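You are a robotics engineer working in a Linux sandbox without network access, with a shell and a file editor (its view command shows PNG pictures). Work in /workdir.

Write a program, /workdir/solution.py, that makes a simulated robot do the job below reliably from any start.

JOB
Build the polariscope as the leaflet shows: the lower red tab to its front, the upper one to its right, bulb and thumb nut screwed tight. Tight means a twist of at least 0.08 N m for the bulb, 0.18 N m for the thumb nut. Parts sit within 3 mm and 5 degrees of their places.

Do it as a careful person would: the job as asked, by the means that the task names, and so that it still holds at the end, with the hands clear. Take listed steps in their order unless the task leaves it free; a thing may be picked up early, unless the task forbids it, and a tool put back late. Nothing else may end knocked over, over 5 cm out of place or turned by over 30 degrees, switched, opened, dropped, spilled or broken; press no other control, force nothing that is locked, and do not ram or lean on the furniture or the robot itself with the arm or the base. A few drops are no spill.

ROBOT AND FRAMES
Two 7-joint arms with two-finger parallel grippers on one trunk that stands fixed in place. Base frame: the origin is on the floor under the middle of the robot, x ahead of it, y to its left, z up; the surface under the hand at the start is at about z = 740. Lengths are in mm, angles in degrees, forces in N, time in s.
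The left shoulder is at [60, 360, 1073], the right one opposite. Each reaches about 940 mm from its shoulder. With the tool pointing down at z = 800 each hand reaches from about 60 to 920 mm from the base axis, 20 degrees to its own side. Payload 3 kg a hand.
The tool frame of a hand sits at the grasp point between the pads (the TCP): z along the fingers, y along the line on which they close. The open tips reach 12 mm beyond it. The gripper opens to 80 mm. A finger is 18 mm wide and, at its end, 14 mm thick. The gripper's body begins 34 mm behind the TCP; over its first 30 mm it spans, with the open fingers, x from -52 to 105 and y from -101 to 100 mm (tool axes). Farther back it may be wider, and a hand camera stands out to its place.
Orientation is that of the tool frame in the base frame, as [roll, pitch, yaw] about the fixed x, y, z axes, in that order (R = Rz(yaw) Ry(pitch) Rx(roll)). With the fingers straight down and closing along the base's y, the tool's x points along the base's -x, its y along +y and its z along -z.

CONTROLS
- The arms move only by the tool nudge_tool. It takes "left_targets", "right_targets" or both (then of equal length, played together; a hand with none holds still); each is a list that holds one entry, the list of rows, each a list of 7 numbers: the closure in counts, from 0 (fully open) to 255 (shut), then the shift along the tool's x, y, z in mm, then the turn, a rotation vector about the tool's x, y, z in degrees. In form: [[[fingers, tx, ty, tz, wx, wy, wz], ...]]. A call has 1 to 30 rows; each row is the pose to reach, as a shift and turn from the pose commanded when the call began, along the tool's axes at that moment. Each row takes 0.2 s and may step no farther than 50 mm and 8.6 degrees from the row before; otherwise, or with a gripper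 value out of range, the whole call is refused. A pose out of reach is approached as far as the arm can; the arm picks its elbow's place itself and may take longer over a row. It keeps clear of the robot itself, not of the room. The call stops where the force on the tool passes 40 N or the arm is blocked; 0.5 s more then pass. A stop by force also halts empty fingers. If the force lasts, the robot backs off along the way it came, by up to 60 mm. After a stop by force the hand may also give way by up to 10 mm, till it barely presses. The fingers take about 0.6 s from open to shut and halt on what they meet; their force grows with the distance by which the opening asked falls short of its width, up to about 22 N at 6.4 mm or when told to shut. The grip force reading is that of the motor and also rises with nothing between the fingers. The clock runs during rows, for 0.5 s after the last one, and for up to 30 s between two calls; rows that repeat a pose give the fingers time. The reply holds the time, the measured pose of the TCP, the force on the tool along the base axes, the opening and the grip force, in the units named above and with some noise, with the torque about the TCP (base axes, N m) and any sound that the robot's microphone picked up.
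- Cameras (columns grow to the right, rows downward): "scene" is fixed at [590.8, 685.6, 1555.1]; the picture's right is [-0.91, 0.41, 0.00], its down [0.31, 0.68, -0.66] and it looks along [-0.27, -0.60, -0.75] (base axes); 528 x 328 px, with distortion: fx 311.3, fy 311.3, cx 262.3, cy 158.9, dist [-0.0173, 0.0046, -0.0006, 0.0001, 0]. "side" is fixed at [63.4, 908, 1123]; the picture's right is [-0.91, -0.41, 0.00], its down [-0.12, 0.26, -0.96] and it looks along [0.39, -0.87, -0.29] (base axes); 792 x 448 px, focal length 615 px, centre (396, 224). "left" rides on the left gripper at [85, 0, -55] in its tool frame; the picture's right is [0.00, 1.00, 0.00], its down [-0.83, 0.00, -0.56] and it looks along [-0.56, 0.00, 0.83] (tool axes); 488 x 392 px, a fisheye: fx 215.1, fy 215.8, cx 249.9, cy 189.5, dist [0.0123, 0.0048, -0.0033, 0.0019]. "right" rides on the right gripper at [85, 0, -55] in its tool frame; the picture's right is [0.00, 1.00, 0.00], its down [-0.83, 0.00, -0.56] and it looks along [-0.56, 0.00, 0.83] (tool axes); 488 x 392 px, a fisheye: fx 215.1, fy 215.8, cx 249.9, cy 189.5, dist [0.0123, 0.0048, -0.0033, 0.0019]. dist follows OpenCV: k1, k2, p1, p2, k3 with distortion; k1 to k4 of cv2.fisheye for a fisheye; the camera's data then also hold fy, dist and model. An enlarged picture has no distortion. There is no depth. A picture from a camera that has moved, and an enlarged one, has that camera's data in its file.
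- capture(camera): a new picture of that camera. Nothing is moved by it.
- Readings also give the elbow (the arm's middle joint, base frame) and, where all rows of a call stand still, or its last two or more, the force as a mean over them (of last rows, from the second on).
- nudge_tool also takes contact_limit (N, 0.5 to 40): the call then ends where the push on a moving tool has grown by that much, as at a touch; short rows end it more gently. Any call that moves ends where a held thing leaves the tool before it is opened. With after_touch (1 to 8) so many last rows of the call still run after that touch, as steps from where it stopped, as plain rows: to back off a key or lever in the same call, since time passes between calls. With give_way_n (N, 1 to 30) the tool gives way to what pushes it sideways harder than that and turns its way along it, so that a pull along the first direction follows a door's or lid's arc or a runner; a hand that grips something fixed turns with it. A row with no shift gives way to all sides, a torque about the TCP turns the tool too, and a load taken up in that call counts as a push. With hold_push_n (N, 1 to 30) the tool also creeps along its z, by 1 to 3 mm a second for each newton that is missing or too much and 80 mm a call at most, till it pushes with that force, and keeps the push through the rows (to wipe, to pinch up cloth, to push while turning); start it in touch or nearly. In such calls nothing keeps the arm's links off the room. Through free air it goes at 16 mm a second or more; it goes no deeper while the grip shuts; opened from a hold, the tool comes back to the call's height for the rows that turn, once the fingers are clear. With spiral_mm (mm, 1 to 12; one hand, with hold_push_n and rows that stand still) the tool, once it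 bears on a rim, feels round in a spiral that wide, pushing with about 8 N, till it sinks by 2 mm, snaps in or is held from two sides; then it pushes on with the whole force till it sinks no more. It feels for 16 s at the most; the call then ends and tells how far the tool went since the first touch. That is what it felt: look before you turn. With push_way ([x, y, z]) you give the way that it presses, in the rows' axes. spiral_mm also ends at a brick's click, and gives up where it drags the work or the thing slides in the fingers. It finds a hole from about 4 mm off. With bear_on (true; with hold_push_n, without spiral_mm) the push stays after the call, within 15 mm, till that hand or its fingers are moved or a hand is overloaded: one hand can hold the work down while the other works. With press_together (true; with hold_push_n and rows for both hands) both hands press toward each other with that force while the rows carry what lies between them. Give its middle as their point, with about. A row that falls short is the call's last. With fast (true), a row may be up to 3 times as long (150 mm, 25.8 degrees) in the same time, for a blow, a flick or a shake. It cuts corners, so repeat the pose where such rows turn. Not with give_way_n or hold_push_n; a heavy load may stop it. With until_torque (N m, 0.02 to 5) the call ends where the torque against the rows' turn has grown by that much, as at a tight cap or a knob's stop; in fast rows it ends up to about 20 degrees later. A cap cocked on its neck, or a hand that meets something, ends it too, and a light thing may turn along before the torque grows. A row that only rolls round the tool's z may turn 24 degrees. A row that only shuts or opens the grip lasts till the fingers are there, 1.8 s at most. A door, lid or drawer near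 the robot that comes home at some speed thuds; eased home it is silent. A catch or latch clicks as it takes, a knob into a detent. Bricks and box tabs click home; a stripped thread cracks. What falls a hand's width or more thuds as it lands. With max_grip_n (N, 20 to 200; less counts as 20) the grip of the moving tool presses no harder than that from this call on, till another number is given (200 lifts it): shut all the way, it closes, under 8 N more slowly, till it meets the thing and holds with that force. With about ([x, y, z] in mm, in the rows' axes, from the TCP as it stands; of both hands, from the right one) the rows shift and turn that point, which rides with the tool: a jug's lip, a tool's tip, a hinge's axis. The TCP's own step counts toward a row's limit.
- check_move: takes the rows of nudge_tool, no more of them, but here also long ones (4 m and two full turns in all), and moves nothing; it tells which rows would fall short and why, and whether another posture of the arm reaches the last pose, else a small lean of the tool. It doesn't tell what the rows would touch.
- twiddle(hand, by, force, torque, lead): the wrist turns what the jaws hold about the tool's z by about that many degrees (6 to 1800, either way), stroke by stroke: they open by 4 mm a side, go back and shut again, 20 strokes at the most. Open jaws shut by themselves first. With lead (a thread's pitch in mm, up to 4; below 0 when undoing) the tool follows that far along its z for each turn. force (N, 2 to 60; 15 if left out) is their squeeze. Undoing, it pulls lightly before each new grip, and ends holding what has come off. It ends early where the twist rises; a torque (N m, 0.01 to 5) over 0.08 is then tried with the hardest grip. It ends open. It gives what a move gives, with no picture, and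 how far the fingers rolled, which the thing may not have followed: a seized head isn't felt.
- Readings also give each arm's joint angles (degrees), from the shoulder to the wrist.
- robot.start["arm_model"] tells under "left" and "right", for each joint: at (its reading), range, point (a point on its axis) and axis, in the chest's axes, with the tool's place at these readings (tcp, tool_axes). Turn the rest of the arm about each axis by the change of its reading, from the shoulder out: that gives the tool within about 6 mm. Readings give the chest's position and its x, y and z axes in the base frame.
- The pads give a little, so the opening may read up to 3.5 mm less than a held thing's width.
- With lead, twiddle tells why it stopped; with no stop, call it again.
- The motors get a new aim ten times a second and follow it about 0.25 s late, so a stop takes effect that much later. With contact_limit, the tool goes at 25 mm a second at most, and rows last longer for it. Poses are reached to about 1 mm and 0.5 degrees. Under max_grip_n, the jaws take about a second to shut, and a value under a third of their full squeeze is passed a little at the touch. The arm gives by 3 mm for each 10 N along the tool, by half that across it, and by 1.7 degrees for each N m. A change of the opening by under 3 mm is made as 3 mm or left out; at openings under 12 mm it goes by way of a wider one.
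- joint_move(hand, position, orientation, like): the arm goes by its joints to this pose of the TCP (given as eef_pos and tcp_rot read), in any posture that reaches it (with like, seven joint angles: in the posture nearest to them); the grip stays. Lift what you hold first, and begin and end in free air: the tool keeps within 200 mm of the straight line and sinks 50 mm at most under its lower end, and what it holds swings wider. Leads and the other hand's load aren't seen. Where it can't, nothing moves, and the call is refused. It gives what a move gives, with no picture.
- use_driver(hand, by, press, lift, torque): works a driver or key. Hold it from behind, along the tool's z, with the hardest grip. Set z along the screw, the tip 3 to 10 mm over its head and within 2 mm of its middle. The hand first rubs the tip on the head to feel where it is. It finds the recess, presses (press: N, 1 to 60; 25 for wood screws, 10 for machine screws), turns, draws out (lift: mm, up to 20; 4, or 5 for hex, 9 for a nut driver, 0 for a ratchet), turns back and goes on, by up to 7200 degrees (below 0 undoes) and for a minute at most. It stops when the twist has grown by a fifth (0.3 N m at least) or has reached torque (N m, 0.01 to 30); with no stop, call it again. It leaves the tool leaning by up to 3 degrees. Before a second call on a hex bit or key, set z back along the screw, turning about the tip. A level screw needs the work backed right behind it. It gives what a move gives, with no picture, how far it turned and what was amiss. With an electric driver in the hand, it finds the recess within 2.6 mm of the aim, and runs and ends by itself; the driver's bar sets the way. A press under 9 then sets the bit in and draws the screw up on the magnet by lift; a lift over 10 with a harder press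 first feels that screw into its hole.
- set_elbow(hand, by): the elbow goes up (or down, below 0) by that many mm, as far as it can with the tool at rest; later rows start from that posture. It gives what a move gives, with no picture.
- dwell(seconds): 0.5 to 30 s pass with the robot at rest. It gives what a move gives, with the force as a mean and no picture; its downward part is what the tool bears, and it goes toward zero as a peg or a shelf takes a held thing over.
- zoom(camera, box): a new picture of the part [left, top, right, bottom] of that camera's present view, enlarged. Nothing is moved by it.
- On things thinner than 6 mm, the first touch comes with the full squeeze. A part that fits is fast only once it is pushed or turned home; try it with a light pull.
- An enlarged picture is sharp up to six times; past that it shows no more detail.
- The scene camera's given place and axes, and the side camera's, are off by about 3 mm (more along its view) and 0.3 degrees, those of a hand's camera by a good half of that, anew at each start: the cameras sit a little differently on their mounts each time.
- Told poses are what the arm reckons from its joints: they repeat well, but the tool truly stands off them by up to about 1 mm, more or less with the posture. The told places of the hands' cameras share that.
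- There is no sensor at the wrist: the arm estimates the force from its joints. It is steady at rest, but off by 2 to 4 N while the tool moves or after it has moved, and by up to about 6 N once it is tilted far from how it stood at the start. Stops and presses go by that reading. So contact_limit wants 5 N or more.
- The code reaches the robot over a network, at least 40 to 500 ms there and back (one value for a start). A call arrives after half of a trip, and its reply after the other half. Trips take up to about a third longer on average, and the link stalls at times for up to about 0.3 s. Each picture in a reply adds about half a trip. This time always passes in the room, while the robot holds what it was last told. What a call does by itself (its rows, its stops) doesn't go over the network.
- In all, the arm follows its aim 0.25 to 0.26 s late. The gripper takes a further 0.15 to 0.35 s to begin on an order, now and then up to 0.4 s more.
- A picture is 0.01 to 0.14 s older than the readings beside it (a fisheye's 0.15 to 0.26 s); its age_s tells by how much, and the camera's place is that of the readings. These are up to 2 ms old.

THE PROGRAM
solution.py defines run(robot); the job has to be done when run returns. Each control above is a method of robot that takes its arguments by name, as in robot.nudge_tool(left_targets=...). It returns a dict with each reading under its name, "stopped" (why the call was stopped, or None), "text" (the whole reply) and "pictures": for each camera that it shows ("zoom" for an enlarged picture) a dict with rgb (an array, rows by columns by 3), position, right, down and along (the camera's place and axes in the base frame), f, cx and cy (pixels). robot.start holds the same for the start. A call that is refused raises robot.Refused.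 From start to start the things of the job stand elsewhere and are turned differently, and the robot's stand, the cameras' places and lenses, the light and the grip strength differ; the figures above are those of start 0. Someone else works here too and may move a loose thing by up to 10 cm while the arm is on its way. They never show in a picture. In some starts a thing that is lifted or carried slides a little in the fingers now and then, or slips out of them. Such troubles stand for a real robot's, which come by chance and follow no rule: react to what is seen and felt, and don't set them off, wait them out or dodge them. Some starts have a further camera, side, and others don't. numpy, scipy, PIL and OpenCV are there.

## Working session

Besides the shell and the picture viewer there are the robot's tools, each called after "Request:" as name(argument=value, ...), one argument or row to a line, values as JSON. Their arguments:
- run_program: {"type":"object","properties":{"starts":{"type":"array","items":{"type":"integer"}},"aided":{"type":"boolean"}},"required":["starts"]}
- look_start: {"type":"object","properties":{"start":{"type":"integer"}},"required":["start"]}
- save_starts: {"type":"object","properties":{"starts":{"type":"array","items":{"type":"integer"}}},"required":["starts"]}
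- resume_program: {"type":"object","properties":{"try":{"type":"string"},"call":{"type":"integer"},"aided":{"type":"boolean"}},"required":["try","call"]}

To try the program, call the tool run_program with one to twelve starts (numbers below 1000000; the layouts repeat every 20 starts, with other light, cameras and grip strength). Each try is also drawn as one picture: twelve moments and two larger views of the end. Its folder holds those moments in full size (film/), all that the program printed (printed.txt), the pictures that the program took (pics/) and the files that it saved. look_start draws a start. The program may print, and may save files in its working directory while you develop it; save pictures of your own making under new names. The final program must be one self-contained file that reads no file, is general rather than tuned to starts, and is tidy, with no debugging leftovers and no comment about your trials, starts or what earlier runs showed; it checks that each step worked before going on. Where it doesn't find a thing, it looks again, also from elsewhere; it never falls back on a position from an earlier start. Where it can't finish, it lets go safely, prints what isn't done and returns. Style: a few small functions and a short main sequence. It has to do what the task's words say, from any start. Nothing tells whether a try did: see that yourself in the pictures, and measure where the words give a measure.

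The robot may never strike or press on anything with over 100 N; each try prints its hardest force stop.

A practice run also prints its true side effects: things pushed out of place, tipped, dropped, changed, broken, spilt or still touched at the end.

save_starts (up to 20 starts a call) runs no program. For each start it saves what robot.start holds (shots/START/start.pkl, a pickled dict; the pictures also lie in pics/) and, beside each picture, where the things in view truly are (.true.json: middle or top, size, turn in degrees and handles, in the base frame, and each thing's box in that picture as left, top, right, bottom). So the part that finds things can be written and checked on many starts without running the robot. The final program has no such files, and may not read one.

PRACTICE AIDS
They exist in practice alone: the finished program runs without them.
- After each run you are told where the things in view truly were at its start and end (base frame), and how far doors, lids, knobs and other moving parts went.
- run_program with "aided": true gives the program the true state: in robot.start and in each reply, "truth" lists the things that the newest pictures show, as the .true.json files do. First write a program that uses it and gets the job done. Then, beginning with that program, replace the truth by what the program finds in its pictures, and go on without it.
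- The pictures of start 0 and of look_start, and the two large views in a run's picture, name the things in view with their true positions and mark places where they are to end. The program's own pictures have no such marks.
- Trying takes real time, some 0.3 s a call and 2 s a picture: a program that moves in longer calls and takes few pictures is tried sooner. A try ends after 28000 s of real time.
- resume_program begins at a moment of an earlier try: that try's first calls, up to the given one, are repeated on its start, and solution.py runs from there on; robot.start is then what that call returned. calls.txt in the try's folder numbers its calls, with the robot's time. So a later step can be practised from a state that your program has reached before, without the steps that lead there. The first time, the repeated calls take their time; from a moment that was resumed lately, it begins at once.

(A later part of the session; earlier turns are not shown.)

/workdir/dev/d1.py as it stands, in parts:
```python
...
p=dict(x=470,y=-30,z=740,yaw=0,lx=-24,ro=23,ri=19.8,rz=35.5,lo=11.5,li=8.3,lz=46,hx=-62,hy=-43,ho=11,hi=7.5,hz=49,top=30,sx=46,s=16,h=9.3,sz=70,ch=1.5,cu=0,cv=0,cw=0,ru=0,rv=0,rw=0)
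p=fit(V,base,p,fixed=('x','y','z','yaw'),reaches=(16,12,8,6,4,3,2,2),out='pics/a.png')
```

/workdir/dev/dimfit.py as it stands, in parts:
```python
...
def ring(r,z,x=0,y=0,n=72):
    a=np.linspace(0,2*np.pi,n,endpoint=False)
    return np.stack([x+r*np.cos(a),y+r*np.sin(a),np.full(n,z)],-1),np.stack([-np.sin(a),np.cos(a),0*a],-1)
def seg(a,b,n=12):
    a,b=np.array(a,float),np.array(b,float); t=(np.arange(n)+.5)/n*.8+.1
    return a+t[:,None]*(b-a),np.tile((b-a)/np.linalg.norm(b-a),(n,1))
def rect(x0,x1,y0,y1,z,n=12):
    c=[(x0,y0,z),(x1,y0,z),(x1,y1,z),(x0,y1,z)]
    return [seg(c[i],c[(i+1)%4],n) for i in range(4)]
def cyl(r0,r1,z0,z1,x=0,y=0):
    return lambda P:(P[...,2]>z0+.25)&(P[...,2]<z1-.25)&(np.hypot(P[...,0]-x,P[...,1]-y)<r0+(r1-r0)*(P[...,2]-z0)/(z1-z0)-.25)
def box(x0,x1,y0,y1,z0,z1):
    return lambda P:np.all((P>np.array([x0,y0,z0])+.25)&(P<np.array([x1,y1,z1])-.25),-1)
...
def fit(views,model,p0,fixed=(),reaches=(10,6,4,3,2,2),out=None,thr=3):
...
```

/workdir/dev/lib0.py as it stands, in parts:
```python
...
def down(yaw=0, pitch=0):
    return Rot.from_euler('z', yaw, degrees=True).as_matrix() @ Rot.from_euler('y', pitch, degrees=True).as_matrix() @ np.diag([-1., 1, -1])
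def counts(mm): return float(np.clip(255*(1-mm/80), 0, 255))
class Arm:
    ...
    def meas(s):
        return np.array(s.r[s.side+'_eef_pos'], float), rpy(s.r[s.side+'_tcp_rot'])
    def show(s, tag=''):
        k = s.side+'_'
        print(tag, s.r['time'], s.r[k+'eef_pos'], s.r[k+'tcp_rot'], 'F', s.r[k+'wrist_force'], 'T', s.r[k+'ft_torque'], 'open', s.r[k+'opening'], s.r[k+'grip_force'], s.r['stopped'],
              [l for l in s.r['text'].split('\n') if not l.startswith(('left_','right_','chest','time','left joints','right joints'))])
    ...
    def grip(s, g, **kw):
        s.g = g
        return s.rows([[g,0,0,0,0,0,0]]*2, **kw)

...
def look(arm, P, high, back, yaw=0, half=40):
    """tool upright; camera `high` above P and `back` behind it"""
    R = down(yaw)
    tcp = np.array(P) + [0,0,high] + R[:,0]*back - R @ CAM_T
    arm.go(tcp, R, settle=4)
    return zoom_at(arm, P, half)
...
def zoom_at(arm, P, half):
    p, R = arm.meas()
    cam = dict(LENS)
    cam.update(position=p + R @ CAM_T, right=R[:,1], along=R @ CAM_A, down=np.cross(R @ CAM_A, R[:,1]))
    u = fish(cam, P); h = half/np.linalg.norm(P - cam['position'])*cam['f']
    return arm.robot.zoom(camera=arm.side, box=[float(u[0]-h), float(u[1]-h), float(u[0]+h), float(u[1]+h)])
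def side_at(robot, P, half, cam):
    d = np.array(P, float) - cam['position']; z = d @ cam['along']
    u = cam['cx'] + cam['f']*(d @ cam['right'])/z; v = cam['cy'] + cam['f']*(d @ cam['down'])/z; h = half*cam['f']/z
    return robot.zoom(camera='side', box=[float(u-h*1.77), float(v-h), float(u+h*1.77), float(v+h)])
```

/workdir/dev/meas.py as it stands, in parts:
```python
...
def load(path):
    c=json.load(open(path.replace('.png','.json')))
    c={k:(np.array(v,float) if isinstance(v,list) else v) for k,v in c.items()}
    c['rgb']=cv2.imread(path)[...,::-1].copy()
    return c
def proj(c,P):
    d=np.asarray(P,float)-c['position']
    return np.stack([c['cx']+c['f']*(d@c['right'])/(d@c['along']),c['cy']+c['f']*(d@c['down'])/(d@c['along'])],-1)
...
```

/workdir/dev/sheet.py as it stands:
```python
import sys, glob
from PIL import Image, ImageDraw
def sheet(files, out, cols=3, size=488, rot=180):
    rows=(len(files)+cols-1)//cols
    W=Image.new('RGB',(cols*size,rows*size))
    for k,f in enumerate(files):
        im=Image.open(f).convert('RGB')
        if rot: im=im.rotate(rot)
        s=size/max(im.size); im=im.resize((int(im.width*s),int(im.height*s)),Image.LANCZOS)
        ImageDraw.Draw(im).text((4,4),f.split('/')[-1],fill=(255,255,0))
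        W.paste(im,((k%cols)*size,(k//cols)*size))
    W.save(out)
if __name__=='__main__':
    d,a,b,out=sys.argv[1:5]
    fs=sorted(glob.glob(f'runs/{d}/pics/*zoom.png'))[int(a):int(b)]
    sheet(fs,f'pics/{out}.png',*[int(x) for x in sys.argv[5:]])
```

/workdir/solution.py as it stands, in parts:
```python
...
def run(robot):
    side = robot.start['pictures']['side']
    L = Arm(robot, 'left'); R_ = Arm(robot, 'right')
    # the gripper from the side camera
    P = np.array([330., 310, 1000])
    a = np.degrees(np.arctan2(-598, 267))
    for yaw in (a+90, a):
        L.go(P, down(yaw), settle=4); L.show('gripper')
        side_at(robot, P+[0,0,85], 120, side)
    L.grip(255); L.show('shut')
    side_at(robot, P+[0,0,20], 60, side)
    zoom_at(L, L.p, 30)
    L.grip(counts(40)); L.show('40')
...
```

Request:
run_program(
  starts=[0],
)

```text
start 0: the program crashed; ended at 3 s after 2 calls; force stops 0; side effects: none; picture: runs/004_start0/film.png
truly, at the start (base frame, mm): lamp housing middle [310.0, 74.0, 771.0], turned 14.0 degrees; diffuser ring middle [471.0, 254.0, 749.0], turned 77.0 degrees; polarising filter middle [549.0, 109.0, 749.0], turned 47.0 degrees; stage ring middle [358.0, 214.0, 746.0], turned -137.0 degrees; conoscope rod middle [516.0, -331.0, 779.0], turned -80.0 degrees; square column middle [495.0, -208.0, 833.0], turned -80.0 degrees; filter arm middle [459.0, 405.0, 753.0], turned -2.0 degrees; polarising filter middle [283.0, -36.0, 749.0], turned -179.0 degrees; magnifier ring middle [328.0, -325.0, 746.0], turned 165.0 degrees; bulb middle [399.0, -134.0, 753.0], turned 98.0 degrees; thumb nut middle [272.0, -220.0, 748.0], turned 24.0 degrees; parts rack middle [506.0, -272.0, 750.0], turned -80.0 degrees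; leaflet middle [735.0, 9.0, 873.0], turned -89.0 degrees; polariscope base middle [470.0, -30.0, 775.0], turned -90.0 degrees; sample bag middle [792.0, 365.0, 750.0], turned -96.0 degrees
truly, at the end (base frame, mm): lamp housing middle [310.0, 74.0, 771.0], turned 14.0 degrees; diffuser ring middle [471.0, 254.0, 749.0], turned 77.0 degrees; polarising filter middle [549.0, 109.0, 749.0], turned 47.0 degrees; stage ring middle [358.0, 214.0, 746.0], turned -137.0 degrees; conoscope rod middle [516.0, -331.0, 779.0], turned -80.0 degrees; square column middle [495.0, -208.0, 833.0], turned -80.0 degrees; filter arm middle [459.0, 405.0, 753.0], turned -2.0 degrees; polarising filter middle [283.0, -36.0, 749.0], turned -179.0 degrees; magnifier ring middle [328.0, -325.0, 746.0], turned 165.0 degrees; bulb middle [399.0, -134.0, 753.0], turned 98.0 degrees; thumb nut middle [272.0, -220.0, 748.0], turned 24.0 degrees; parts rack middle [506.0, -272.0, 750.0], turned -80.0 degrees; polariscope base middle [470.0, -30.0, 775.0], turned -90.0 degrees
gripper 2.8 [329.6, 309.5, 999.6] [180.0, 0.0, -156.1] F [-0.9, -0.7, -0.9] T [-0.14, -0.23, 0.02] open 80.0 0.1 None []
Traceback (most recent call last):
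  File "solution.py", line 73, in run
    side_at(robot, P+[0,0,85], 120, side)
    ~~~~~~~^^^^^^^^^^^^^^^^^^^^^^^^^^^^^^
  File "solution.py", line 63, in side_at
    return robot.zoom(camera='side', box=[float(u-h*1.77), float(v-h), float(u+h*1.77), float(v+h)])
           ~~~~~~~~~~^^^^^^^^^^^^^^^^^^^^^^^^^^^^^^^^^^^^^^^^^^^^^^^^^^^^^^^^^^^^^^^^^^^^^^^^^^^^^^^
Refused: -38.63972885581535 is not a number from 0 to 448
```

```bash
cd /workdir; sed -i 's/P = np.array(\[330., 310, 1000\])/P = np.array([330., 310, 900])/' solution.py
```

```text
(no output)
```

Request:
run_program(
  starts=[0],
)

```text
start 0: the program crashed; ended at 14 s after 12 calls; force stops 0; side effects: none; picture: runs/005_start0/film.png
truly, at the start (base frame, mm): lamp housing middle [310.0, 74.0, 771.0], turned 14.0 degrees; diffuser ring middle [471.0, 254.0, 749.0], turned 77.0 degrees; polarising filter middle [549.0, 109.0, 749.0], turned 47.0 degrees; stage ring middle [358.0, 214.0, 746.0], turned -137.0 degrees; conoscope rod middle [516.0, -331.0, 779.0], turned -80.0 degrees; square column middle [495.0, -208.0, 833.0], turned -80.0 degrees; filter arm middle [459.0, 405.0, 753.0], turned -2.0 degrees; polarising filter middle [283.0, -36.0, 749.0], turned -179.0 degrees; magnifier ring middle [328.0, -325.0, 746.0], turned 165.0 degrees; bulb middle [399.0, -134.0, 753.0], turned 98.0 degrees; thumb nut middle [272.0, -220.0, 748.0], turned 24.0 degrees; parts rack middle [506.0, -272.0, 750.0], turned -80.0 degrees; leaflet middle [735.0, 9.0, 873.0], turned -89.0 degrees; polariscope base middle [470.0, -30.0, 775.0], turned -90.0 degrees; sample bag middle [792.0, 365.0, 750.0], turned -96.0 degrees
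truly, at the end (base frame, mm): lamp housing middle [310.0, 74.0, 771.0], turned 14.0 degrees; diffuser ring middle [471.0, 254.0, 749.0], turned 77.0 degrees; polarising filter middle [549.0, 109.0, 749.0], turned 47.0 degrees; stage ring middle [358.0, 214.0, 746.0], turned -137.0 degrees; conoscope rod middle [516.0, -331.0, 779.0], turned -80.0 degrees; square column middle [495.0, -208.0, 833.0], turned -80.0 degrees; filter arm middle [459.0, 405.0, 753.0], turned -2.0 degrees; polarising filter middle [283.0, -36.0, 749.0], turned -179.0 degrees; magnifier ring middle [328.0, -325.0, 746.0], turned 165.0 degrees; bulb middle [399.0, -134.0, 753.0], turned 98.0 degrees; thumb nut middle [272.0, -220.0, 748.0], turned 24.0 degrees; parts rack middle [506.0, -272.0, 750.0], turned -80.0 degrees; polariscope base middle [470.0, -30.0, 775.0], turned -90.0 degrees
gripper 3.8 [329.5, 309.3, 900.0] [-179.9, 0.0, -155.9] F [-1.2, 0.0, -0.3] T [-0.04, -0.34, 0.07] open 80.0 0.1 None []
gripper 7.6 [329.9, 309.8, 900.7] [-179.8, -0.1, 114.0] F [-0.2, -1.3, -0.6] T [0.02, -0.09, 0.16] open 80.0 0.1 None []
shut 9.4 [329.9, 309.8, 900.7] [-179.8, -0.1, 114.0] F [-0.2, -1.3, -0.6] T [0.03, -0.08, 0.17] open 0.0 13.7 None []
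40 10.9 [329.9, 309.8, 900.7] [-179.8, -0.1, 114.0] F [-0.2, -1.3, -0.6] T [0.01, -0.1, 0.17] open 40.0 0.1 None []
80 13.8 [329.9, 309.8, 900.7] [-179.8, -0.1, 114.0] F [-0.2, -1.2, -0.7] T [0.01, -0.08, 0.16] open 80.0 0.1 None []
Traceback (most recent call last):
  File "solution.py", line 80, in run
    zoom_at(L, L.p, 65)
    ~~~~~~~^^^^^^^^^^^^
  File "solution.py", line 59, in zoom_at
    return arm.robot.zoom(camera=arm.side, box=[float(u[0]-h), float(u[1]-h), float(u[0]+h), float(u[1]+h)])
           ~~~~~~~~~~~~~~^^^^^^^^^^^^^^^^^^^^^^^^^^^^^^^^^^^^^^^^^^^^^^^^^^^^^^^^^^^^^^^^^^^^^^^^^^^^^^^^^^^
Refused: 412.19893768822055 is not a number from 0 to 392
```

```bash
cd /workdir; for f in solution.py dev/lib0.py; do sed -i 's/box=\[float(u\[0\]-h), float(u\[1\]-h), float(u\[0\]+h), float(u\[1\]+h)\]/box=[max(0.,float(u[0]-h)), max(0.,float(u[1]-h)), min(488.,float(u[0]+h)), min(392.,float(u[1]+h))]/' $f; done
```

```text
(no output)
```

Request:
run_program(
  starts=[0],
)

```text
start 0: the program ran to its end; ended at 88 s after 68 calls; force stops 0; side effects: none; picture: runs/006_start0/film.png
truly, at the start (base frame, mm): lamp housing middle [310.0, 74.0, 771.0], turned 14.0 degrees; diffuser ring middle [471.0, 254.0, 749.0], turned 77.0 degrees; polarising filter middle [549.0, 109.0, 749.0], turned 47.0 degrees; stage ring middle [358.0, 214.0, 746.0], turned -137.0 degrees; conoscope rod middle [516.0, -331.0, 779.0], turned -80.0 degrees; square column middle [495.0, -208.0, 833.0], turned -80.0 degrees; filter arm middle [459.0, 405.0, 753.0], turned -2.0 degrees; polarising filter middle [283.0, -36.0, 749.0], turned -179.0 degrees; magnifier ring middle [328.0, -325.0, 746.0], turned 165.0 degrees; bulb middle [399.0, -134.0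, 753.0], turned 98.0 degrees; thumb nut middle [272.0, -220.0, 748.0], turned 24.0 degrees; parts rack middle [506.0, -272.0, 750.0], turned -80.0 degrees; leaflet middle [735.0, 9.0, 873.0], turned -89.0 degrees; polariscope base middle [470.0, -30.0, 775.0], turned -90.0 degrees; sample bag middle [792.0, 365.0, 750.0], turned -96.0 degrees
truly, at the end (base frame, mm): lamp housing middle [310.0, 74.0, 771.0], turned 14.0 degrees; diffuser ring middle [471.0, 254.0, 749.0], turned 77.0 degrees; polarising filter middle [549.0, 109.0, 749.0], turned 47.0 degrees; stage ring middle [358.0, 214.0, 746.0], turned -137.0 degrees; conoscope rod middle [516.0, -331.0, 779.0], turned -80.0 degrees; square column middle [495.0, -208.0, 833.0], turned -80.0 degrees; filter arm middle [459.0, 405.0, 753.0], turned -2.0 degrees; polarising filter middle [283.0, -36.0, 749.0], turned -179.0 degrees; magnifier ring middle [328.0, -325.0, 746.0], turned 165.0 degrees; bulb middle [399.0, -134.0, 753.0], turned 98.0 degrees; thumb nut middle [272.0, -220.0, 748.0], turned 24.0 degrees; polariscope base middle [470.0, -30.0, 775.0], turned -90.0 degrees; leaflet middle [735.0, 9.0, 873.0], turned -89.0 degrees; parts rack middle [506.0, -272.0, 750.0], turned -80.0 degrees; sample bag middle [792.0, 365.0, 750.0], turned -96.0 degrees; sample bag middle [800.0, 490.0, 750.0], turned -83.0 degrees
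gripper 3.8 [329.5, 309.3, 900.0] [-179.9, 0.0, -155.9] F [-1.2, 0.0, -0.3] T [-0.04, -0.34, 0.07] open 80.0 0.1 None []
gripper 7.6 [329.9, 309.8, 900.7] [-179.8, -0.1, 114.0] F [-0.2, -1.3, -0.6] T [0.02, -0.09, 0.16] open 80.0 0.1 None []
shut 9.4 [329.9, 309.8, 900.7] [-179.8, -0.1, 114.0] F [-0.2, -1.3, -0.6] T [0.03, -0.08, 0.17] open 0.0 13.7 None []
40 10.9 [329.9, 309.8, 900.7] [-179.8, -0.1, 114.0] F [-0.2, -1.3, -0.6] T [0.01, -0.09, 0.17] open 40.0 0.1 None []
80 13.7 [329.9, 309.8, 900.7] [-179.8, -0.1, 114.0] F [-0.2, -1.3, -0.6] T [0.05, -0.1, 0.17] open 80.0 0.1 None []
look 20.9 [401.2, -30.2, 945.6] [180.0, -0.1, -180.0] F [1.3, -1.3, -0.6] T [0.09, -0.05, 0.07] open 80.0 0.0 None []
look 26.9 [445.6, 15.3, 945.4] [-179.9, -0.1, 90.1] F [0.1, -0.1, 0.8] T [-0.19, -0.26, 0.08] open 80.0 0.1 None []
look 34.3 [423.5, -69.2, 945.6] [180.0, 0.1, -120.0] F [0.3, -1.7, 0.1] T [0.06, 0.14, 0.16] open 80.0 0.1 None []
```

```bash
cd /workdir; ls runs/006_start0/pics/*zoom.png | xargs -n1 basename | tr '\n' ' '; python3 - <<'EOF'
import sys,glob; sys.path.insert(0,'dev')
from meas import *
fs=sorted(glob.glob('runs/006_start0/pics/*zoom.png'))
# rectify side pictures onto the upright plane through the TCP
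out=[]
for f,zr,hw in ((fs[0],(-20,200),130),(fs[1],(-20,200),130)):
    c=load(f); P=np.array([329.7,309.6,900.3]); a=np.arctan2(-598,267); r=np.array([np.sin(a),-np.cos(a),0])
    k=2.6
    s=np.arange(-hw,hw,1/k); z=np.arange(zr[1],zr[0],-1/k)
    Q=P+s[None,:,None]*r+z[:,None,None]*np.array([0,0,1.])
    uv=proj(c,Q).astype(np.float32); im=cv2.remap(c['rgb'],uv[...,0],uv[...,1],cv2.INTER_CUBIC)
    for t in range(-120,121,20):
        x=int((t+hw)*k); cv2.line(im,(x,0),(x,im.shape[0]),(255,255,0),1) if t%40==0 else None; cv2.putText(im,str(t),(x,im.shape[0]-4),0,.35,(255,0,0))
    for t in range(0,200,20):
        y=int((zr[1]-t)*k); cv2.line(im,(0,y),(im.shape[1],y),(255,255,0),1) if t%40==0 else None; cv2.putText(im,str(t),(2,y),0,.35,(255,0,0))
    out.append(im)
cv2.imwrite('pics/a.png',np.hstack(out)[...,::-1])
from sheet import sheet
sheet([fs[3],fs[4],fs[5]],'pics/b.png',3,440,180)
EOF
```

```text
002_zoom.png 005_zoom.png 007_zoom.png 008_zoom.png 010_zoom.png 014_zoom.png 015_zoom.png 019_zoom.png 020_zoom.png 022_zoom.png 023_zoom.png 026_zoom.png 027_zoom.png 029_zoom.png 030_zoom.png 033_zoom.png 034_zoom.png 036_zoom.png 037_zoom.png 041_zoom.png 043_zoom.png 046_zoom.png 049_zoom.png 052_zoom.png 054_zoom.png 058_zoom.png 060_zoom.png 063_zoom.png 066_zoom.png 069_zoom.png 071_zoom.png 075_zoom.png 077_zoom.png 080_zoom.png 
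```

View /workdir/pics/a.png

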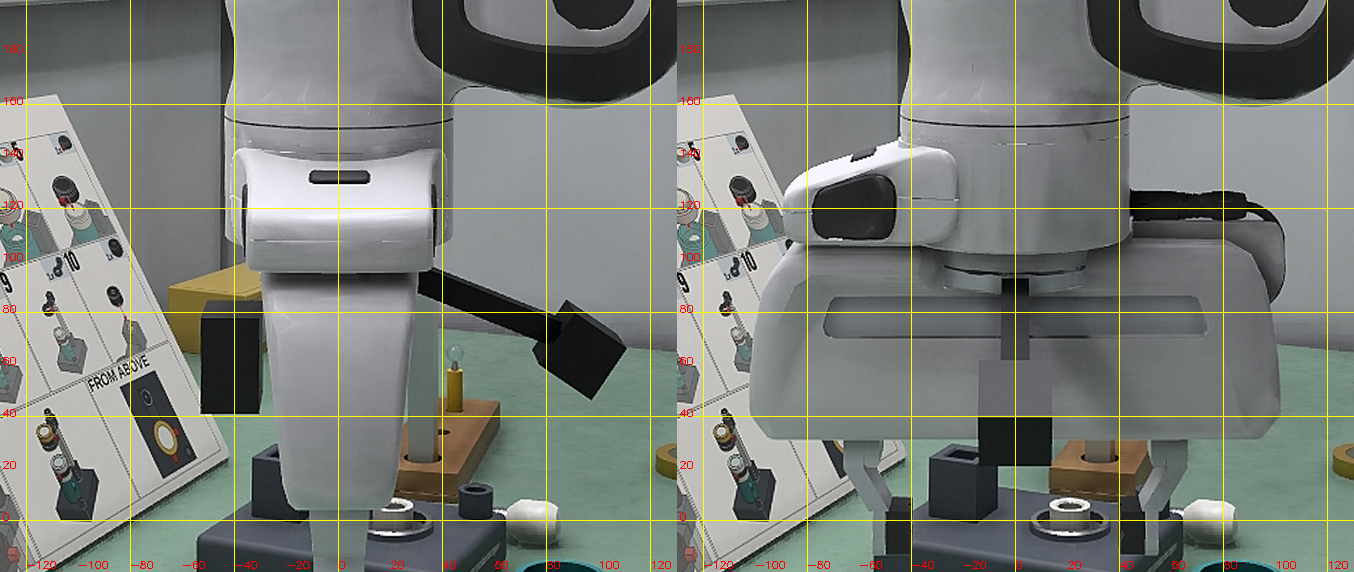

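View /workdir/pics/b.png

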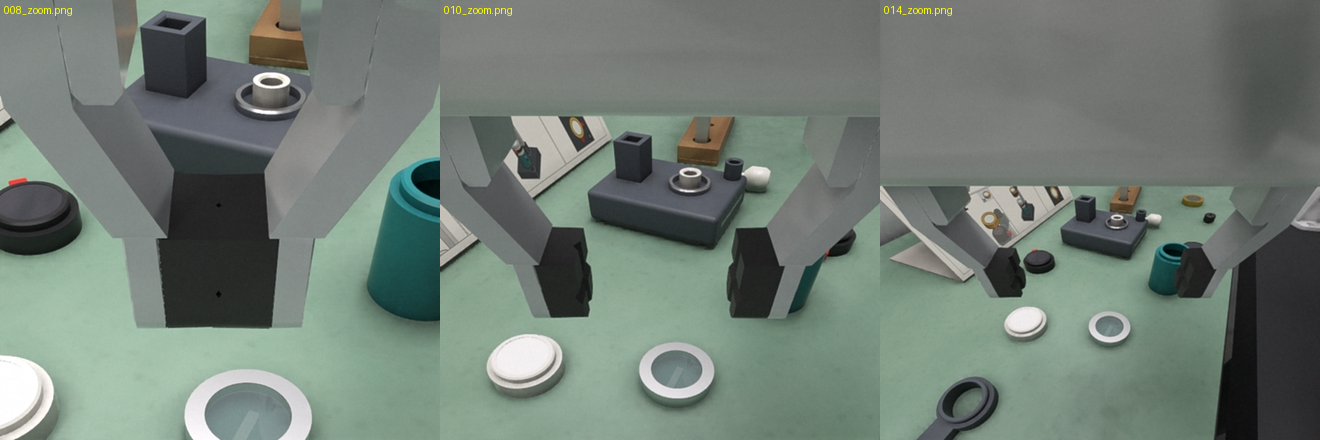

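```bash
cd /workdir; cat > dev/d1.py <<'EOF'
from dimfit import *
d='runs/006_start0/pics/'
V=[load(d+f'0{i}_zoom.png') for i in (19,20,22,23,26,27,29,30,33,34,36,37)]
def base(p,eye):
    s,h,lx,sx=p['s'],p['h'],p['lx'],p['sx']
    E=[ring(p['ro'],p['rz'],lx),ring(p['ri'],p['rz'],lx),ring(p['lo'],p['lz'],lx),ring(p['li'],p['lz'],lx),
       ring(p['ho'],p['hz'],p['hx'],p['hy'],36),ring(p['hi'],p['hz'],p['hx'],p['hy'],36),ring(p['ho'],p['top'],p['hx'],p['hy'],36)]
    E+=rect(sx-s,sx+s,-s,s,p['sz'])+rect(sx-s,sx+s,-s,s,p['top'])+rect(sx-h,sx+h,-h,h,p['sz']-p['ch'])
    S=[box(sx-s,sx+s,-s,s,0,p['sz']-p['ch']),cyl(p['lo'],p['lo'],0,p['lz'],lx),cyl(p['ho'],p['ho'],0,p['hz'],p['hx'],p['hy'])]
    return E,S
p=dict(x=470,y=-30,z=740,yaw=0,lx=-25,ro=23.2,ri=19.8,rz=36,lo=12,li=8.5,lz=46,hx=-62,hy=-43,ho=10.5,hi=7.5,hz=49,top=30,sx=45,s=16,h=9.3,sz=70,ch=1.5,cu=0,cv=0,cw=0,ru=0,rv=0,rw=0)
cam=('cu','cv','cw','ru','rv','rw')
p=fit(V,base,p,fixed=('x','y','z','yaw','ro','ri','lo','li','s','h','ch','sz','ru','rv','rw'),reaches=(14,10,8))
p=fit(V,base,p,fixed=('x','y','z','sz'),reaches=(6,4,3,2,2))
print({k:round(float(v),2) for k,v in p.items()})
fit(V[2:4]+V[6:8],base,p,fixed=[k for k in p if k!='x'],reaches=(2,),out='pics/a.png')
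EOF
python3 dev/d1.py
```

```text
lx=-25.14(0.01) rz=39.62(0.02) lz=48.33(0.02) hx=-62.31(0.01) hy=-42.59(0.01) ho=10.50(0.01) hi=6.40(0.01) hz=49.34(0.04) top=34.12(0.02) sx=44.84(0.01) cu=-0.81(0.00) cv=-0.37(0.01) cw=2.02(0.02) | med 0.82
yaw=-1.02(0.01) lx=-25.18(0.01) ro=23.27(0.01) ri=19.85(0.01) rz=38.79(0.05) lo=12.10(0.01) li=8.62(0.01) lz=47.31(0.06) hx=-61.52(0.02) hy=-43.70(0.02) ho=10.55(0.01) hi=6.35(0.01) hz=48.52(0.08) top=33.99(0.06) sx=44.34(0.03) s=15.77(0.01) h=9.25(0.01) ch=1.14(0.04) cu=-2.33(0.11) cv=-1.35(0.09) cw=2.50(0.04) ru=-0.14(0.02) rv=0.40(0.02) rw=0.14(0.02) | med 0.35
{'x': 470.0, 'y': -30.0, 'z': 740.0, 'yaw': -1.02, 'lx': -25.18, 'ro': 23.27, 'ri': 19.85, 'rz': 38.79, 'lo': 12.1, 'li': 8.62, 'lz': 47.31, 'hx': -61.52, 'hy': -43.7, 'ho': 10.55, 'hi': 6.35, 'hz': 48.52, 'top': 33.99, 'sx': 44.34, 's': 15.77, 'h': 9.25, 'sz': 70.0, 'ch': 1.14, 'cu': -2.33, 'cv': -1.35, 'cw': 2.5, 'ru': -0.14, 'rv': 0.4, 'rw': 0.14}
x=470.12(0.01) | med 0.33
```

View /workdir/pics/a.png

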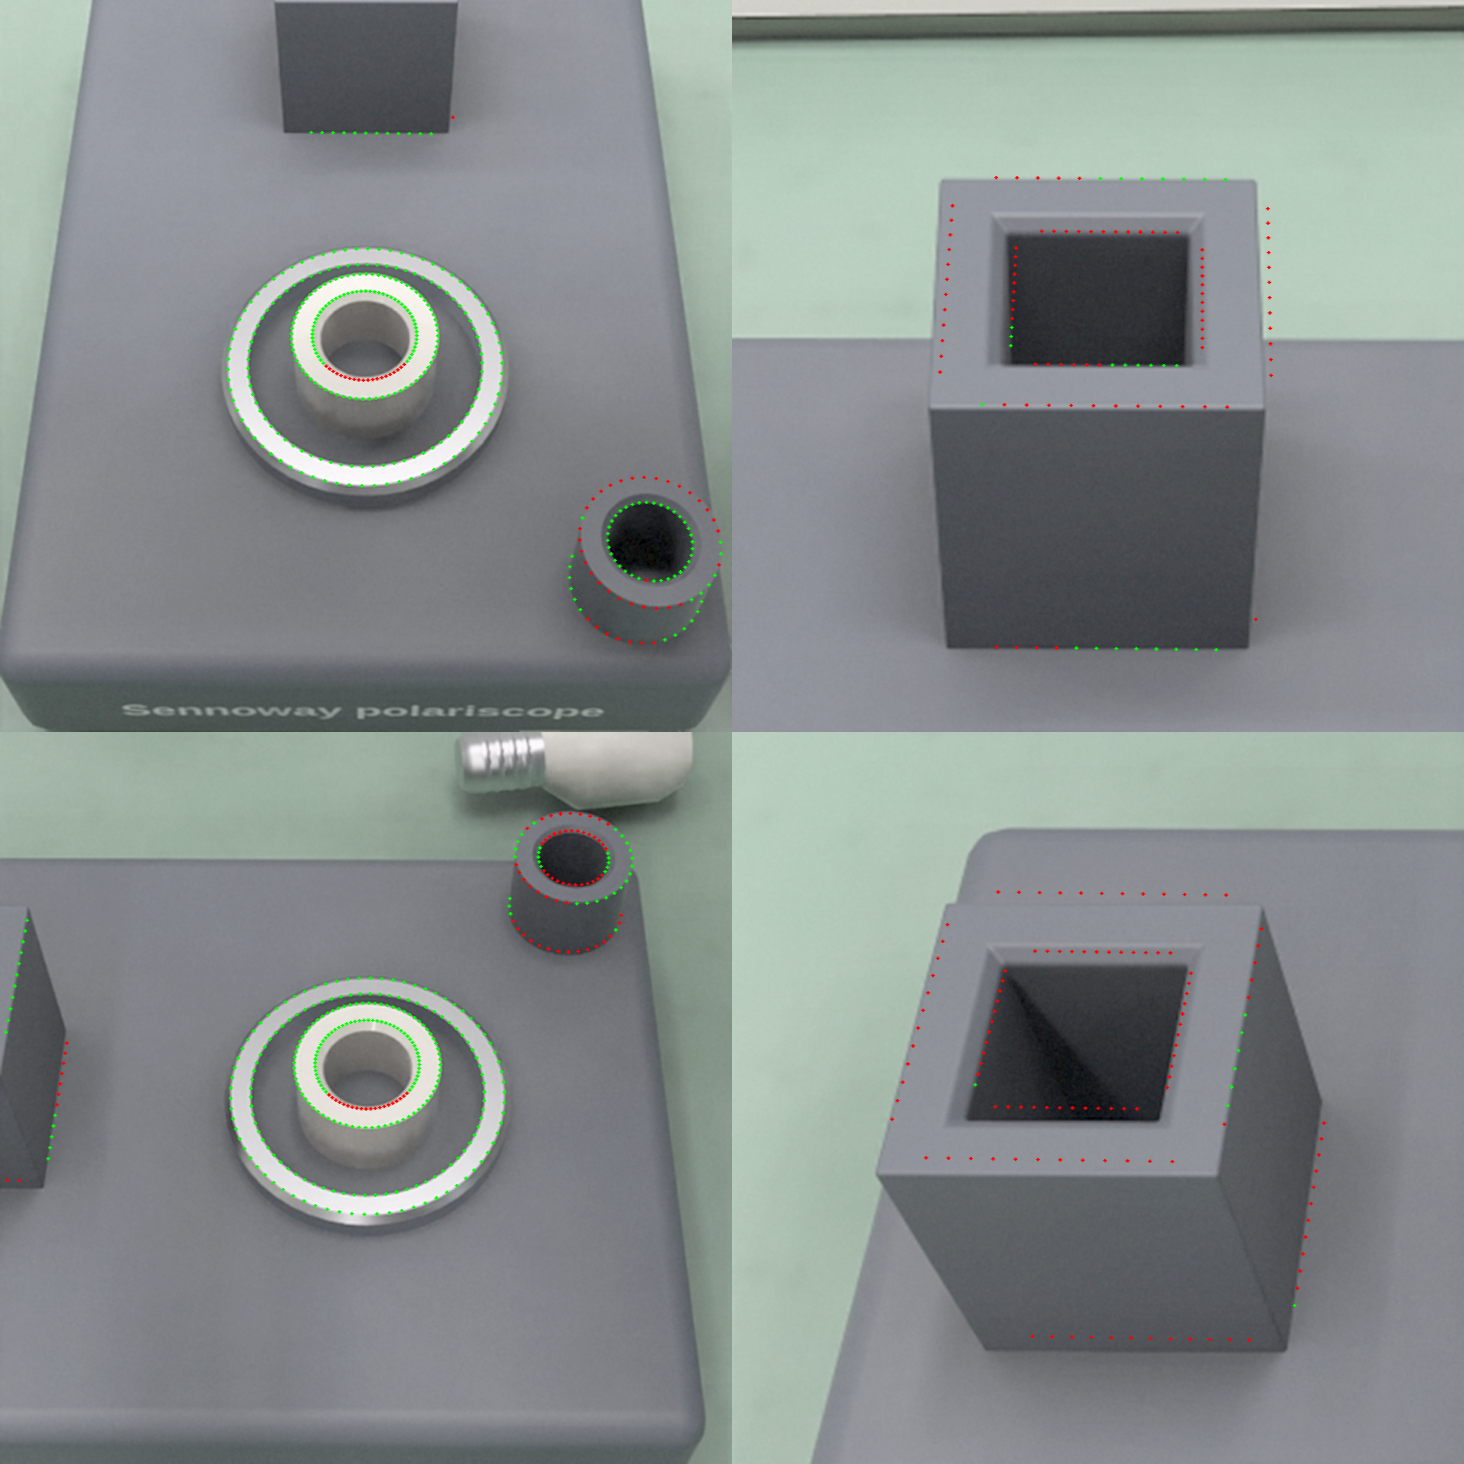

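```bash
cd /workdir; python3 - <<'EOF'
s=open('dev/d1.py').read()
s=s[:s.index('p=dict')]+'''
p=dict(x=470,y=-30,z=740,yaw=0,lx=-25,ro=23.2,ri=19.8,rz=39.5,lo=12,li=8.5,lz=48,hx=-62,hy=-43,ho=10.5,hi=6.3,hz=49,top=34,sx=45,s=15.75,h=9.25,sz=70,ch=1.2,cu=0,cv=0,cw=0,ru=0,rv=0,rw=0)
cam=('cu','cv','cw','ru','rv','rw')
p=fit(V,base,p,fixed=[k for k in p if k not in cam[:3]+('x','y')],reaches=(16,14,10,8,6))
p=fit(V,base,p,fixed=[k for k in p if k not in cam+('x','y','yaw')],reaches=(6,4,3))
p=fit(V,base,p,fixed=('lx','z','sz'),reaches=(4,3,2,2))
for i in range(0,12,2):
    fit(V[i:i+2],base,p,fixed=[k for k in p if k not in ('x','y','z','yaw')],reaches=(4,3,2,2))
'''
open('dev/d1.py','w').write(s)
EOF
python3 dev/d1.py
```

```text
x=469.78(0.00) y=-29.54(0.00) cu=-0.66(0.00) cv=-0.37(0.01) cw=1.97(0.01) | med 0.55
x=469.76(0.01) y=-29.50(0.01) yaw=0.08(0.01) cu=-1.15(0.07) cv=-0.74(0.04) cw=2.01(0.01) ru=-0.08(0.01) rv=0.14(0.02) rw=-0.05(0.01) | med 0.41
x=469.85(0.01) y=-29.51(0.01) yaw=0.08(0.01) ro=23.28(0.01) ri=19.86(0.01) rz=39.59(0.03) lo=12.10(0.01) li=8.63(0.01) lz=48.19(0.03) hx=-62.12(0.02) hy=-43.03(0.02) ho=10.45(0.02) hi=6.38(0.01) hz=49.78(0.05) top=34.08(0.03) sx=45.09(0.01) s=15.96(0.01) h=9.19(0.01) ch=1.22(0.02) cu=-0.23(0.06) cv=0.13(0.05) cw=1.87(0.02) ru=0.09(0.01) rv=-0.06(0.01) rw=-0.21(0.01) | med 0.29
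x=469.80(0.01) y=-29.47(0.01) z=740.39(0.04) yaw=0.10(0.02) | med 0.14
x=470.20(0.03) y=-29.57(0.01) z=739.69(0.04) yaw=0.07(0.02) | med 0.13
x=469.59(0.01) y=-29.53(0.01) z=740.09(0.04) yaw=0.11(0.01) | med 0.11
x=469.94(0.01) y=-29.45(0.02) z=740.03(0.04) yaw=0.02(0.02) | med 0.15
x=469.77(0.01) y=-29.44(0.01) z=740.12(0.03) yaw=0.06(0.01) | med 0.1
x=469.88(0.02) y=-29.55(0.02) z=739.95(0.03) yaw=0.10(0.01) | med 0.13
```

```bash
cd /workdir; cat > dev/d2.py <<'EOF'
from dimfit import *
d='runs/006_start0/pics/'
CAL=dict(cu=-.23,cv=.13,cw=1.87,ru=.09,rv=-.06,rw=-.21)
def V(*ids): return [load(d+f'0{i}_zoom.png') for i in ids]
def sil(r,z0,z1,eye,x=0,y=0):
    e=eye[:2]-[x,y]; D=np.linalg.norm(e); a=np.arctan2(e[1],e[0]); b=np.arccos(min(1,r/D))
    return [seg((x+r*np.cos(a+s*b),y+r*np.sin(a+s*b),z0),(x+r*np.cos(a+s*b),y+r*np.sin(a+s*b),z1)) for s in (-1,1)]
def spig(p,eye,x=0):
    E=[ring(p['R'],p['h'],x),ring(p['R'],0,x),ring(p['rt'],p['ht'],x),ring(p['ri'],p['ht'],x),ring(p['rs'],p['hs'],x),ring(p['rs'],p['h'],x)]+sil(p['R'],0,p['h'],eye,x)
    return E,[cyl(p['R'],p['R'],0,p['h'],x),cyl(p['rs'],p['rs'],0,p['hs'],x),cyl(p['rs'],p['rt'],p['hs'],p['ht'],x)]
def go(views,model,p,out=None,keep=()):
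    p=dict(p,**CAL)
    p=fit(views,model,p,fixed=[k for k in p if k not in ('x','y','yaw')],reaches=(12,8,6))
    return fit(views,model,p,fixed=list(CAL)+list(keep),reaches=(5,4,3,2,2),out=out)
print('housing'); go(V(41,43,46),spig,dict(x=310,y=74.5,z=740,R=29,h=56,rt=23.3,ht=61.5,ri=20,rs=24.5,hs=60.3))
print('diffuser'); go(V(49,52,54),spig,dict(x=471,y=254.5,z=740,R=29,h=12,rt=23.3,ht=17.5,ri=20,rs=24.5,hs=16.3))
print('stage'); go(V(58,60,63),lambda p,e:([ring(p['R'],p['h']),ring(p['ri'],p['h']),ring(p['R'],0)],[cyl(p['R'],p['R'],0,p['h'])]),dict(x=358,y=214.5,z=740,R=29,h=12,ri=20))
def filt(p,eye):
    E,S=spig(p,eye); w=p['w']
    E+=rect(29,p['L'],-w,w,p['t1'],6)[:3]+rect(29,p['L'],-w,w,p['t0'],6)[:3]; S+=[box(25,p['L'],-w,w,p['t0'],p['t1'])]
    return E,S
print('filter'); go(V(75,77,80),filt,dict(x=549-6.5*np.cos(np.radians(43)),y=109.5+6.5*np.sin(np.radians(43)),yaw=-43,z=740,R=29,h=12,rt=23.3,ht=17.5,ri=20,rs=24.5,hs=16.3,w=6,L=42,t0=2,t1=11),out='pics/b.png')
def arm(p,eye):
    E,S=spig(p,eye,-p['D']); s,w,q=p['s'],p['w'],p['q']
    E+=rect(-s,s,-s,s,p['H'])+rect(-s,s,-s,s,0)+rect(-q,q,-q,q,p['H'])+[seg((-s,k*w,z),(-p['D']+28,k*w,z)) for k in (-1,1) for z in (p['b0'],p['b1'])]
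    S+=[box(-s,s,-s,s,0,p['H']),box(-p['D']+25,0,-w,w,p['b0'],p['b1'])]
    return E,S
print('arm'); go(V(66,69,71),arm,dict(x=459+42.5*np.cos(np.radians(88)),y=405.5+42.5,yaw=88,z=740,R=29,h=12,rt=23.3,ht=17.5,ri=20,rs=24.5,hs=16.3,D=70,s=14,w=10,q=6.5,H=26,b0=0,b1=12),out='pics/a.png')
EOF
python3 dev/d2.py
```

```text
housing
x=310.25(0.00) y=74.42(0.01) | med 0.47
x=310.21(0.01) y=74.44(0.01) z=739.90(0.07) R=29.02(0.01) h=56.26(0.07) rt=23.23(0.01) ht=61.74(0.07) ri=19.95(0.01) rs=24.39(0.01) hs=60.68(0.07) | med 0.33
diffuser
x=470.58(0.01) y=255.05(0.01) | med 0.59
x=470.52(0.01) y=255.23(0.01) z=740.38(0.04) R=28.98(0.01) h=11.95(0.04) rt=23.19(0.02) ht=17.25(0.05) ri=19.72(0.01) rs=24.42(0.01) hs=16.33(0.04) | med 0.28
stage
x=357.87(0.01) y=214.29(0.01) | med 0.44
x=357.84(0.01) y=214.32(0.01) z=740.21(0.06) R=29.04(0.01) h=11.90(0.07) ri=19.95(0.01) | med 0.31
filter
x=544.38(0.01) y=114.27(0.01) yaw=-42.44(0.05) | med 0.8
x=544.32(0.01) y=114.36(0.01) yaw=-42.54(0.04) z=740.50(0.04) R=28.97(0.01) h=11.92(0.04) rt=23.21(0.01) ht=17.46(0.04) ri=19.95(0.01) rs=24.40(0.01) hs=16.24(0.04) w=5.86(0.02) L=42.02(0.05) t0=1.90(0.17) t1=9.97(0.06) | med 0.25
arm
x=460.67(0.01) y=448.16(0.01) yaw=87.61(0.01) | med 0.47
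x=460.70(0.01) y=448.21(0.02) yaw=87.56(0.01) z=740.06(0.06) R=29.00(0.02) h=12.04(0.07) rt=23.22(0.02) ht=17.51(0.06) ri=19.91(0.02) rs=24.45(0.02) hs=16.40(0.06) D=70.09(0.03) s=13.97(0.02) w=11.96(0.03) q=6.24(0.02) H=26.02(0.07) b0=0.54(0.30) b1=11.51(0.15) | med 0.27
```

View /workdir/pics/a.png

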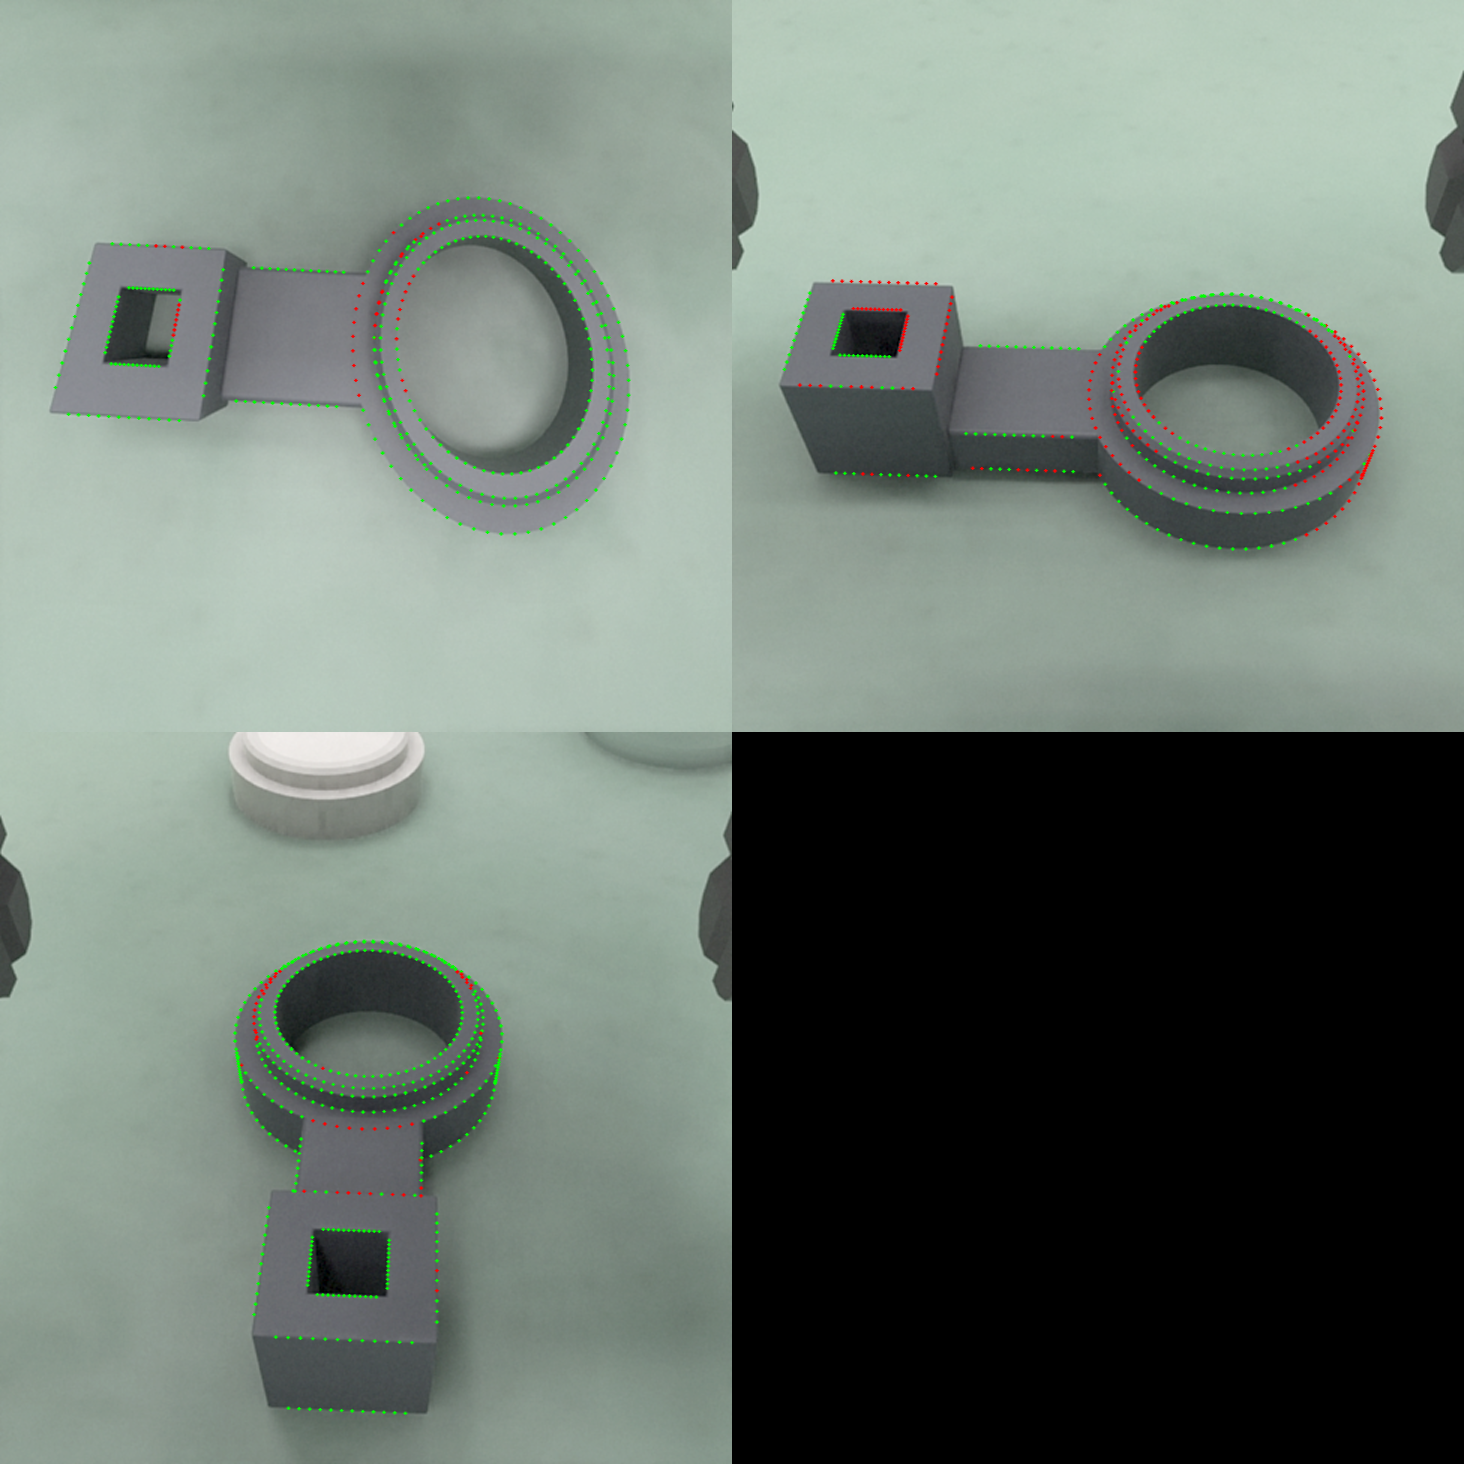

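```bash
cd /workdir; cat >> dev/lib0.py <<'EOF'
def pick(A, P, yaw, width, pitch=0, high=960):
    P = np.array(P, float)
    A.go([A.p[0], A.p[1], max(high, A.p[2])])
    A.go([P[0], P[1], high], down(yaw/2, pitch)); A.go(None, down(yaw, pitch), g=counts(min(80, width+20)))
    A.go(P+[0,0,40], settle=2)
    A.go(P, step=10, settle=3, contact_limit=10); A.show('at pick')
    A.grip(255); A.show('gripped')
    A.go(P+[0,0,30], step=10); A.go([P[0], P[1], high], settle=3); A.show('lifted')
def place(A, P, yaw, hover=20, pitch=0, high=960, half=45, limit=8):
    P = np.array(P, float)
    A.go([P[0], P[1], high], down(yaw, pitch))
    A.go(P+[0,0,hover], step=25, settle=4); A.go(A.p + (P+[0,0,hover]-A.meas()[0]), settle=3); A.show('hover')
    zoom_at(A, A.meas()[0]-[0,0,15], half)
    A.go(A.p-[0,0,hover+3], step=3, contact_limit=limit); A.show('down to %.1f'%P[2])
def release(A, width, high=960):
    A.grip(counts(min(80, width+20))); A.show('released')
    A.go(A.p+[0,0,30], step=10); A.go([A.p[0], A.p[1], high], settle=3)
EOF
cat dev/lib0.py > solution.py; cat >> solution.py <<'EOF'

def run(robot):
    side = robot.start['pictures']['side']
    L = Arm(robot, 'left'); R = Arm(robot, 'right')
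    L.go([400, 330, 1000], down(0))
    d = np.array([400,330.]) - side['position'][:2]; a = np.degrees(np.arctan2(d[1], d[0]))
    L.go(None, down(a+180 if a < -90 else a+170), settle=3); L.show('box')
    try: side_at(robot, L.p+[0,0,40], 70, side)
    except robot.Refused as e: print(e)
    L.go(None, down(0)); L.go([400, 400, 1050])
    R.go([450,-240,1000], down(0))
    for P, h in (([550,-241,780], 35), ([559,-300,785], 45), ([541,-176,900], 35)):
        P = np.array(P, float)
        look(R, P, 1010-P[2], 0, 0, h); look(R, P, 1010-P[2], 170, 0, h); look(R, P, 1010-P[2], 170, 90, h)
    look(R, np.array([541,-176,830.]), 150, 220, 0, 100)
    R.go([450,-300,1000])
    P = np.array([470,-412,748.])
    look(R, P, 130, 0, 0, 25); look(R, P, 120, 100, 0, 25)
    pick(R, [550,-241,786], 60, 26)
    zoom_at(R, R.meas()[0]-[0,0,10], 40)
    place(R, [495,-30,786-746+774], 0, hover=22)
    zoom_at(R, R.meas()[0]-[0,0,10], 40)
    R.r = robot.twiddle(hand='right', by=1080, force=15, torque=0.11, lead=2.8); R.show('twiddle')
    print([t for t in R.r['truth'] if t['name']=='bulb'])
    R.p, R.R = R.meas()
    zoom_at(R, R.meas()[0]-[0,0,10], 40)
EOF
```

```text
(no output)
```

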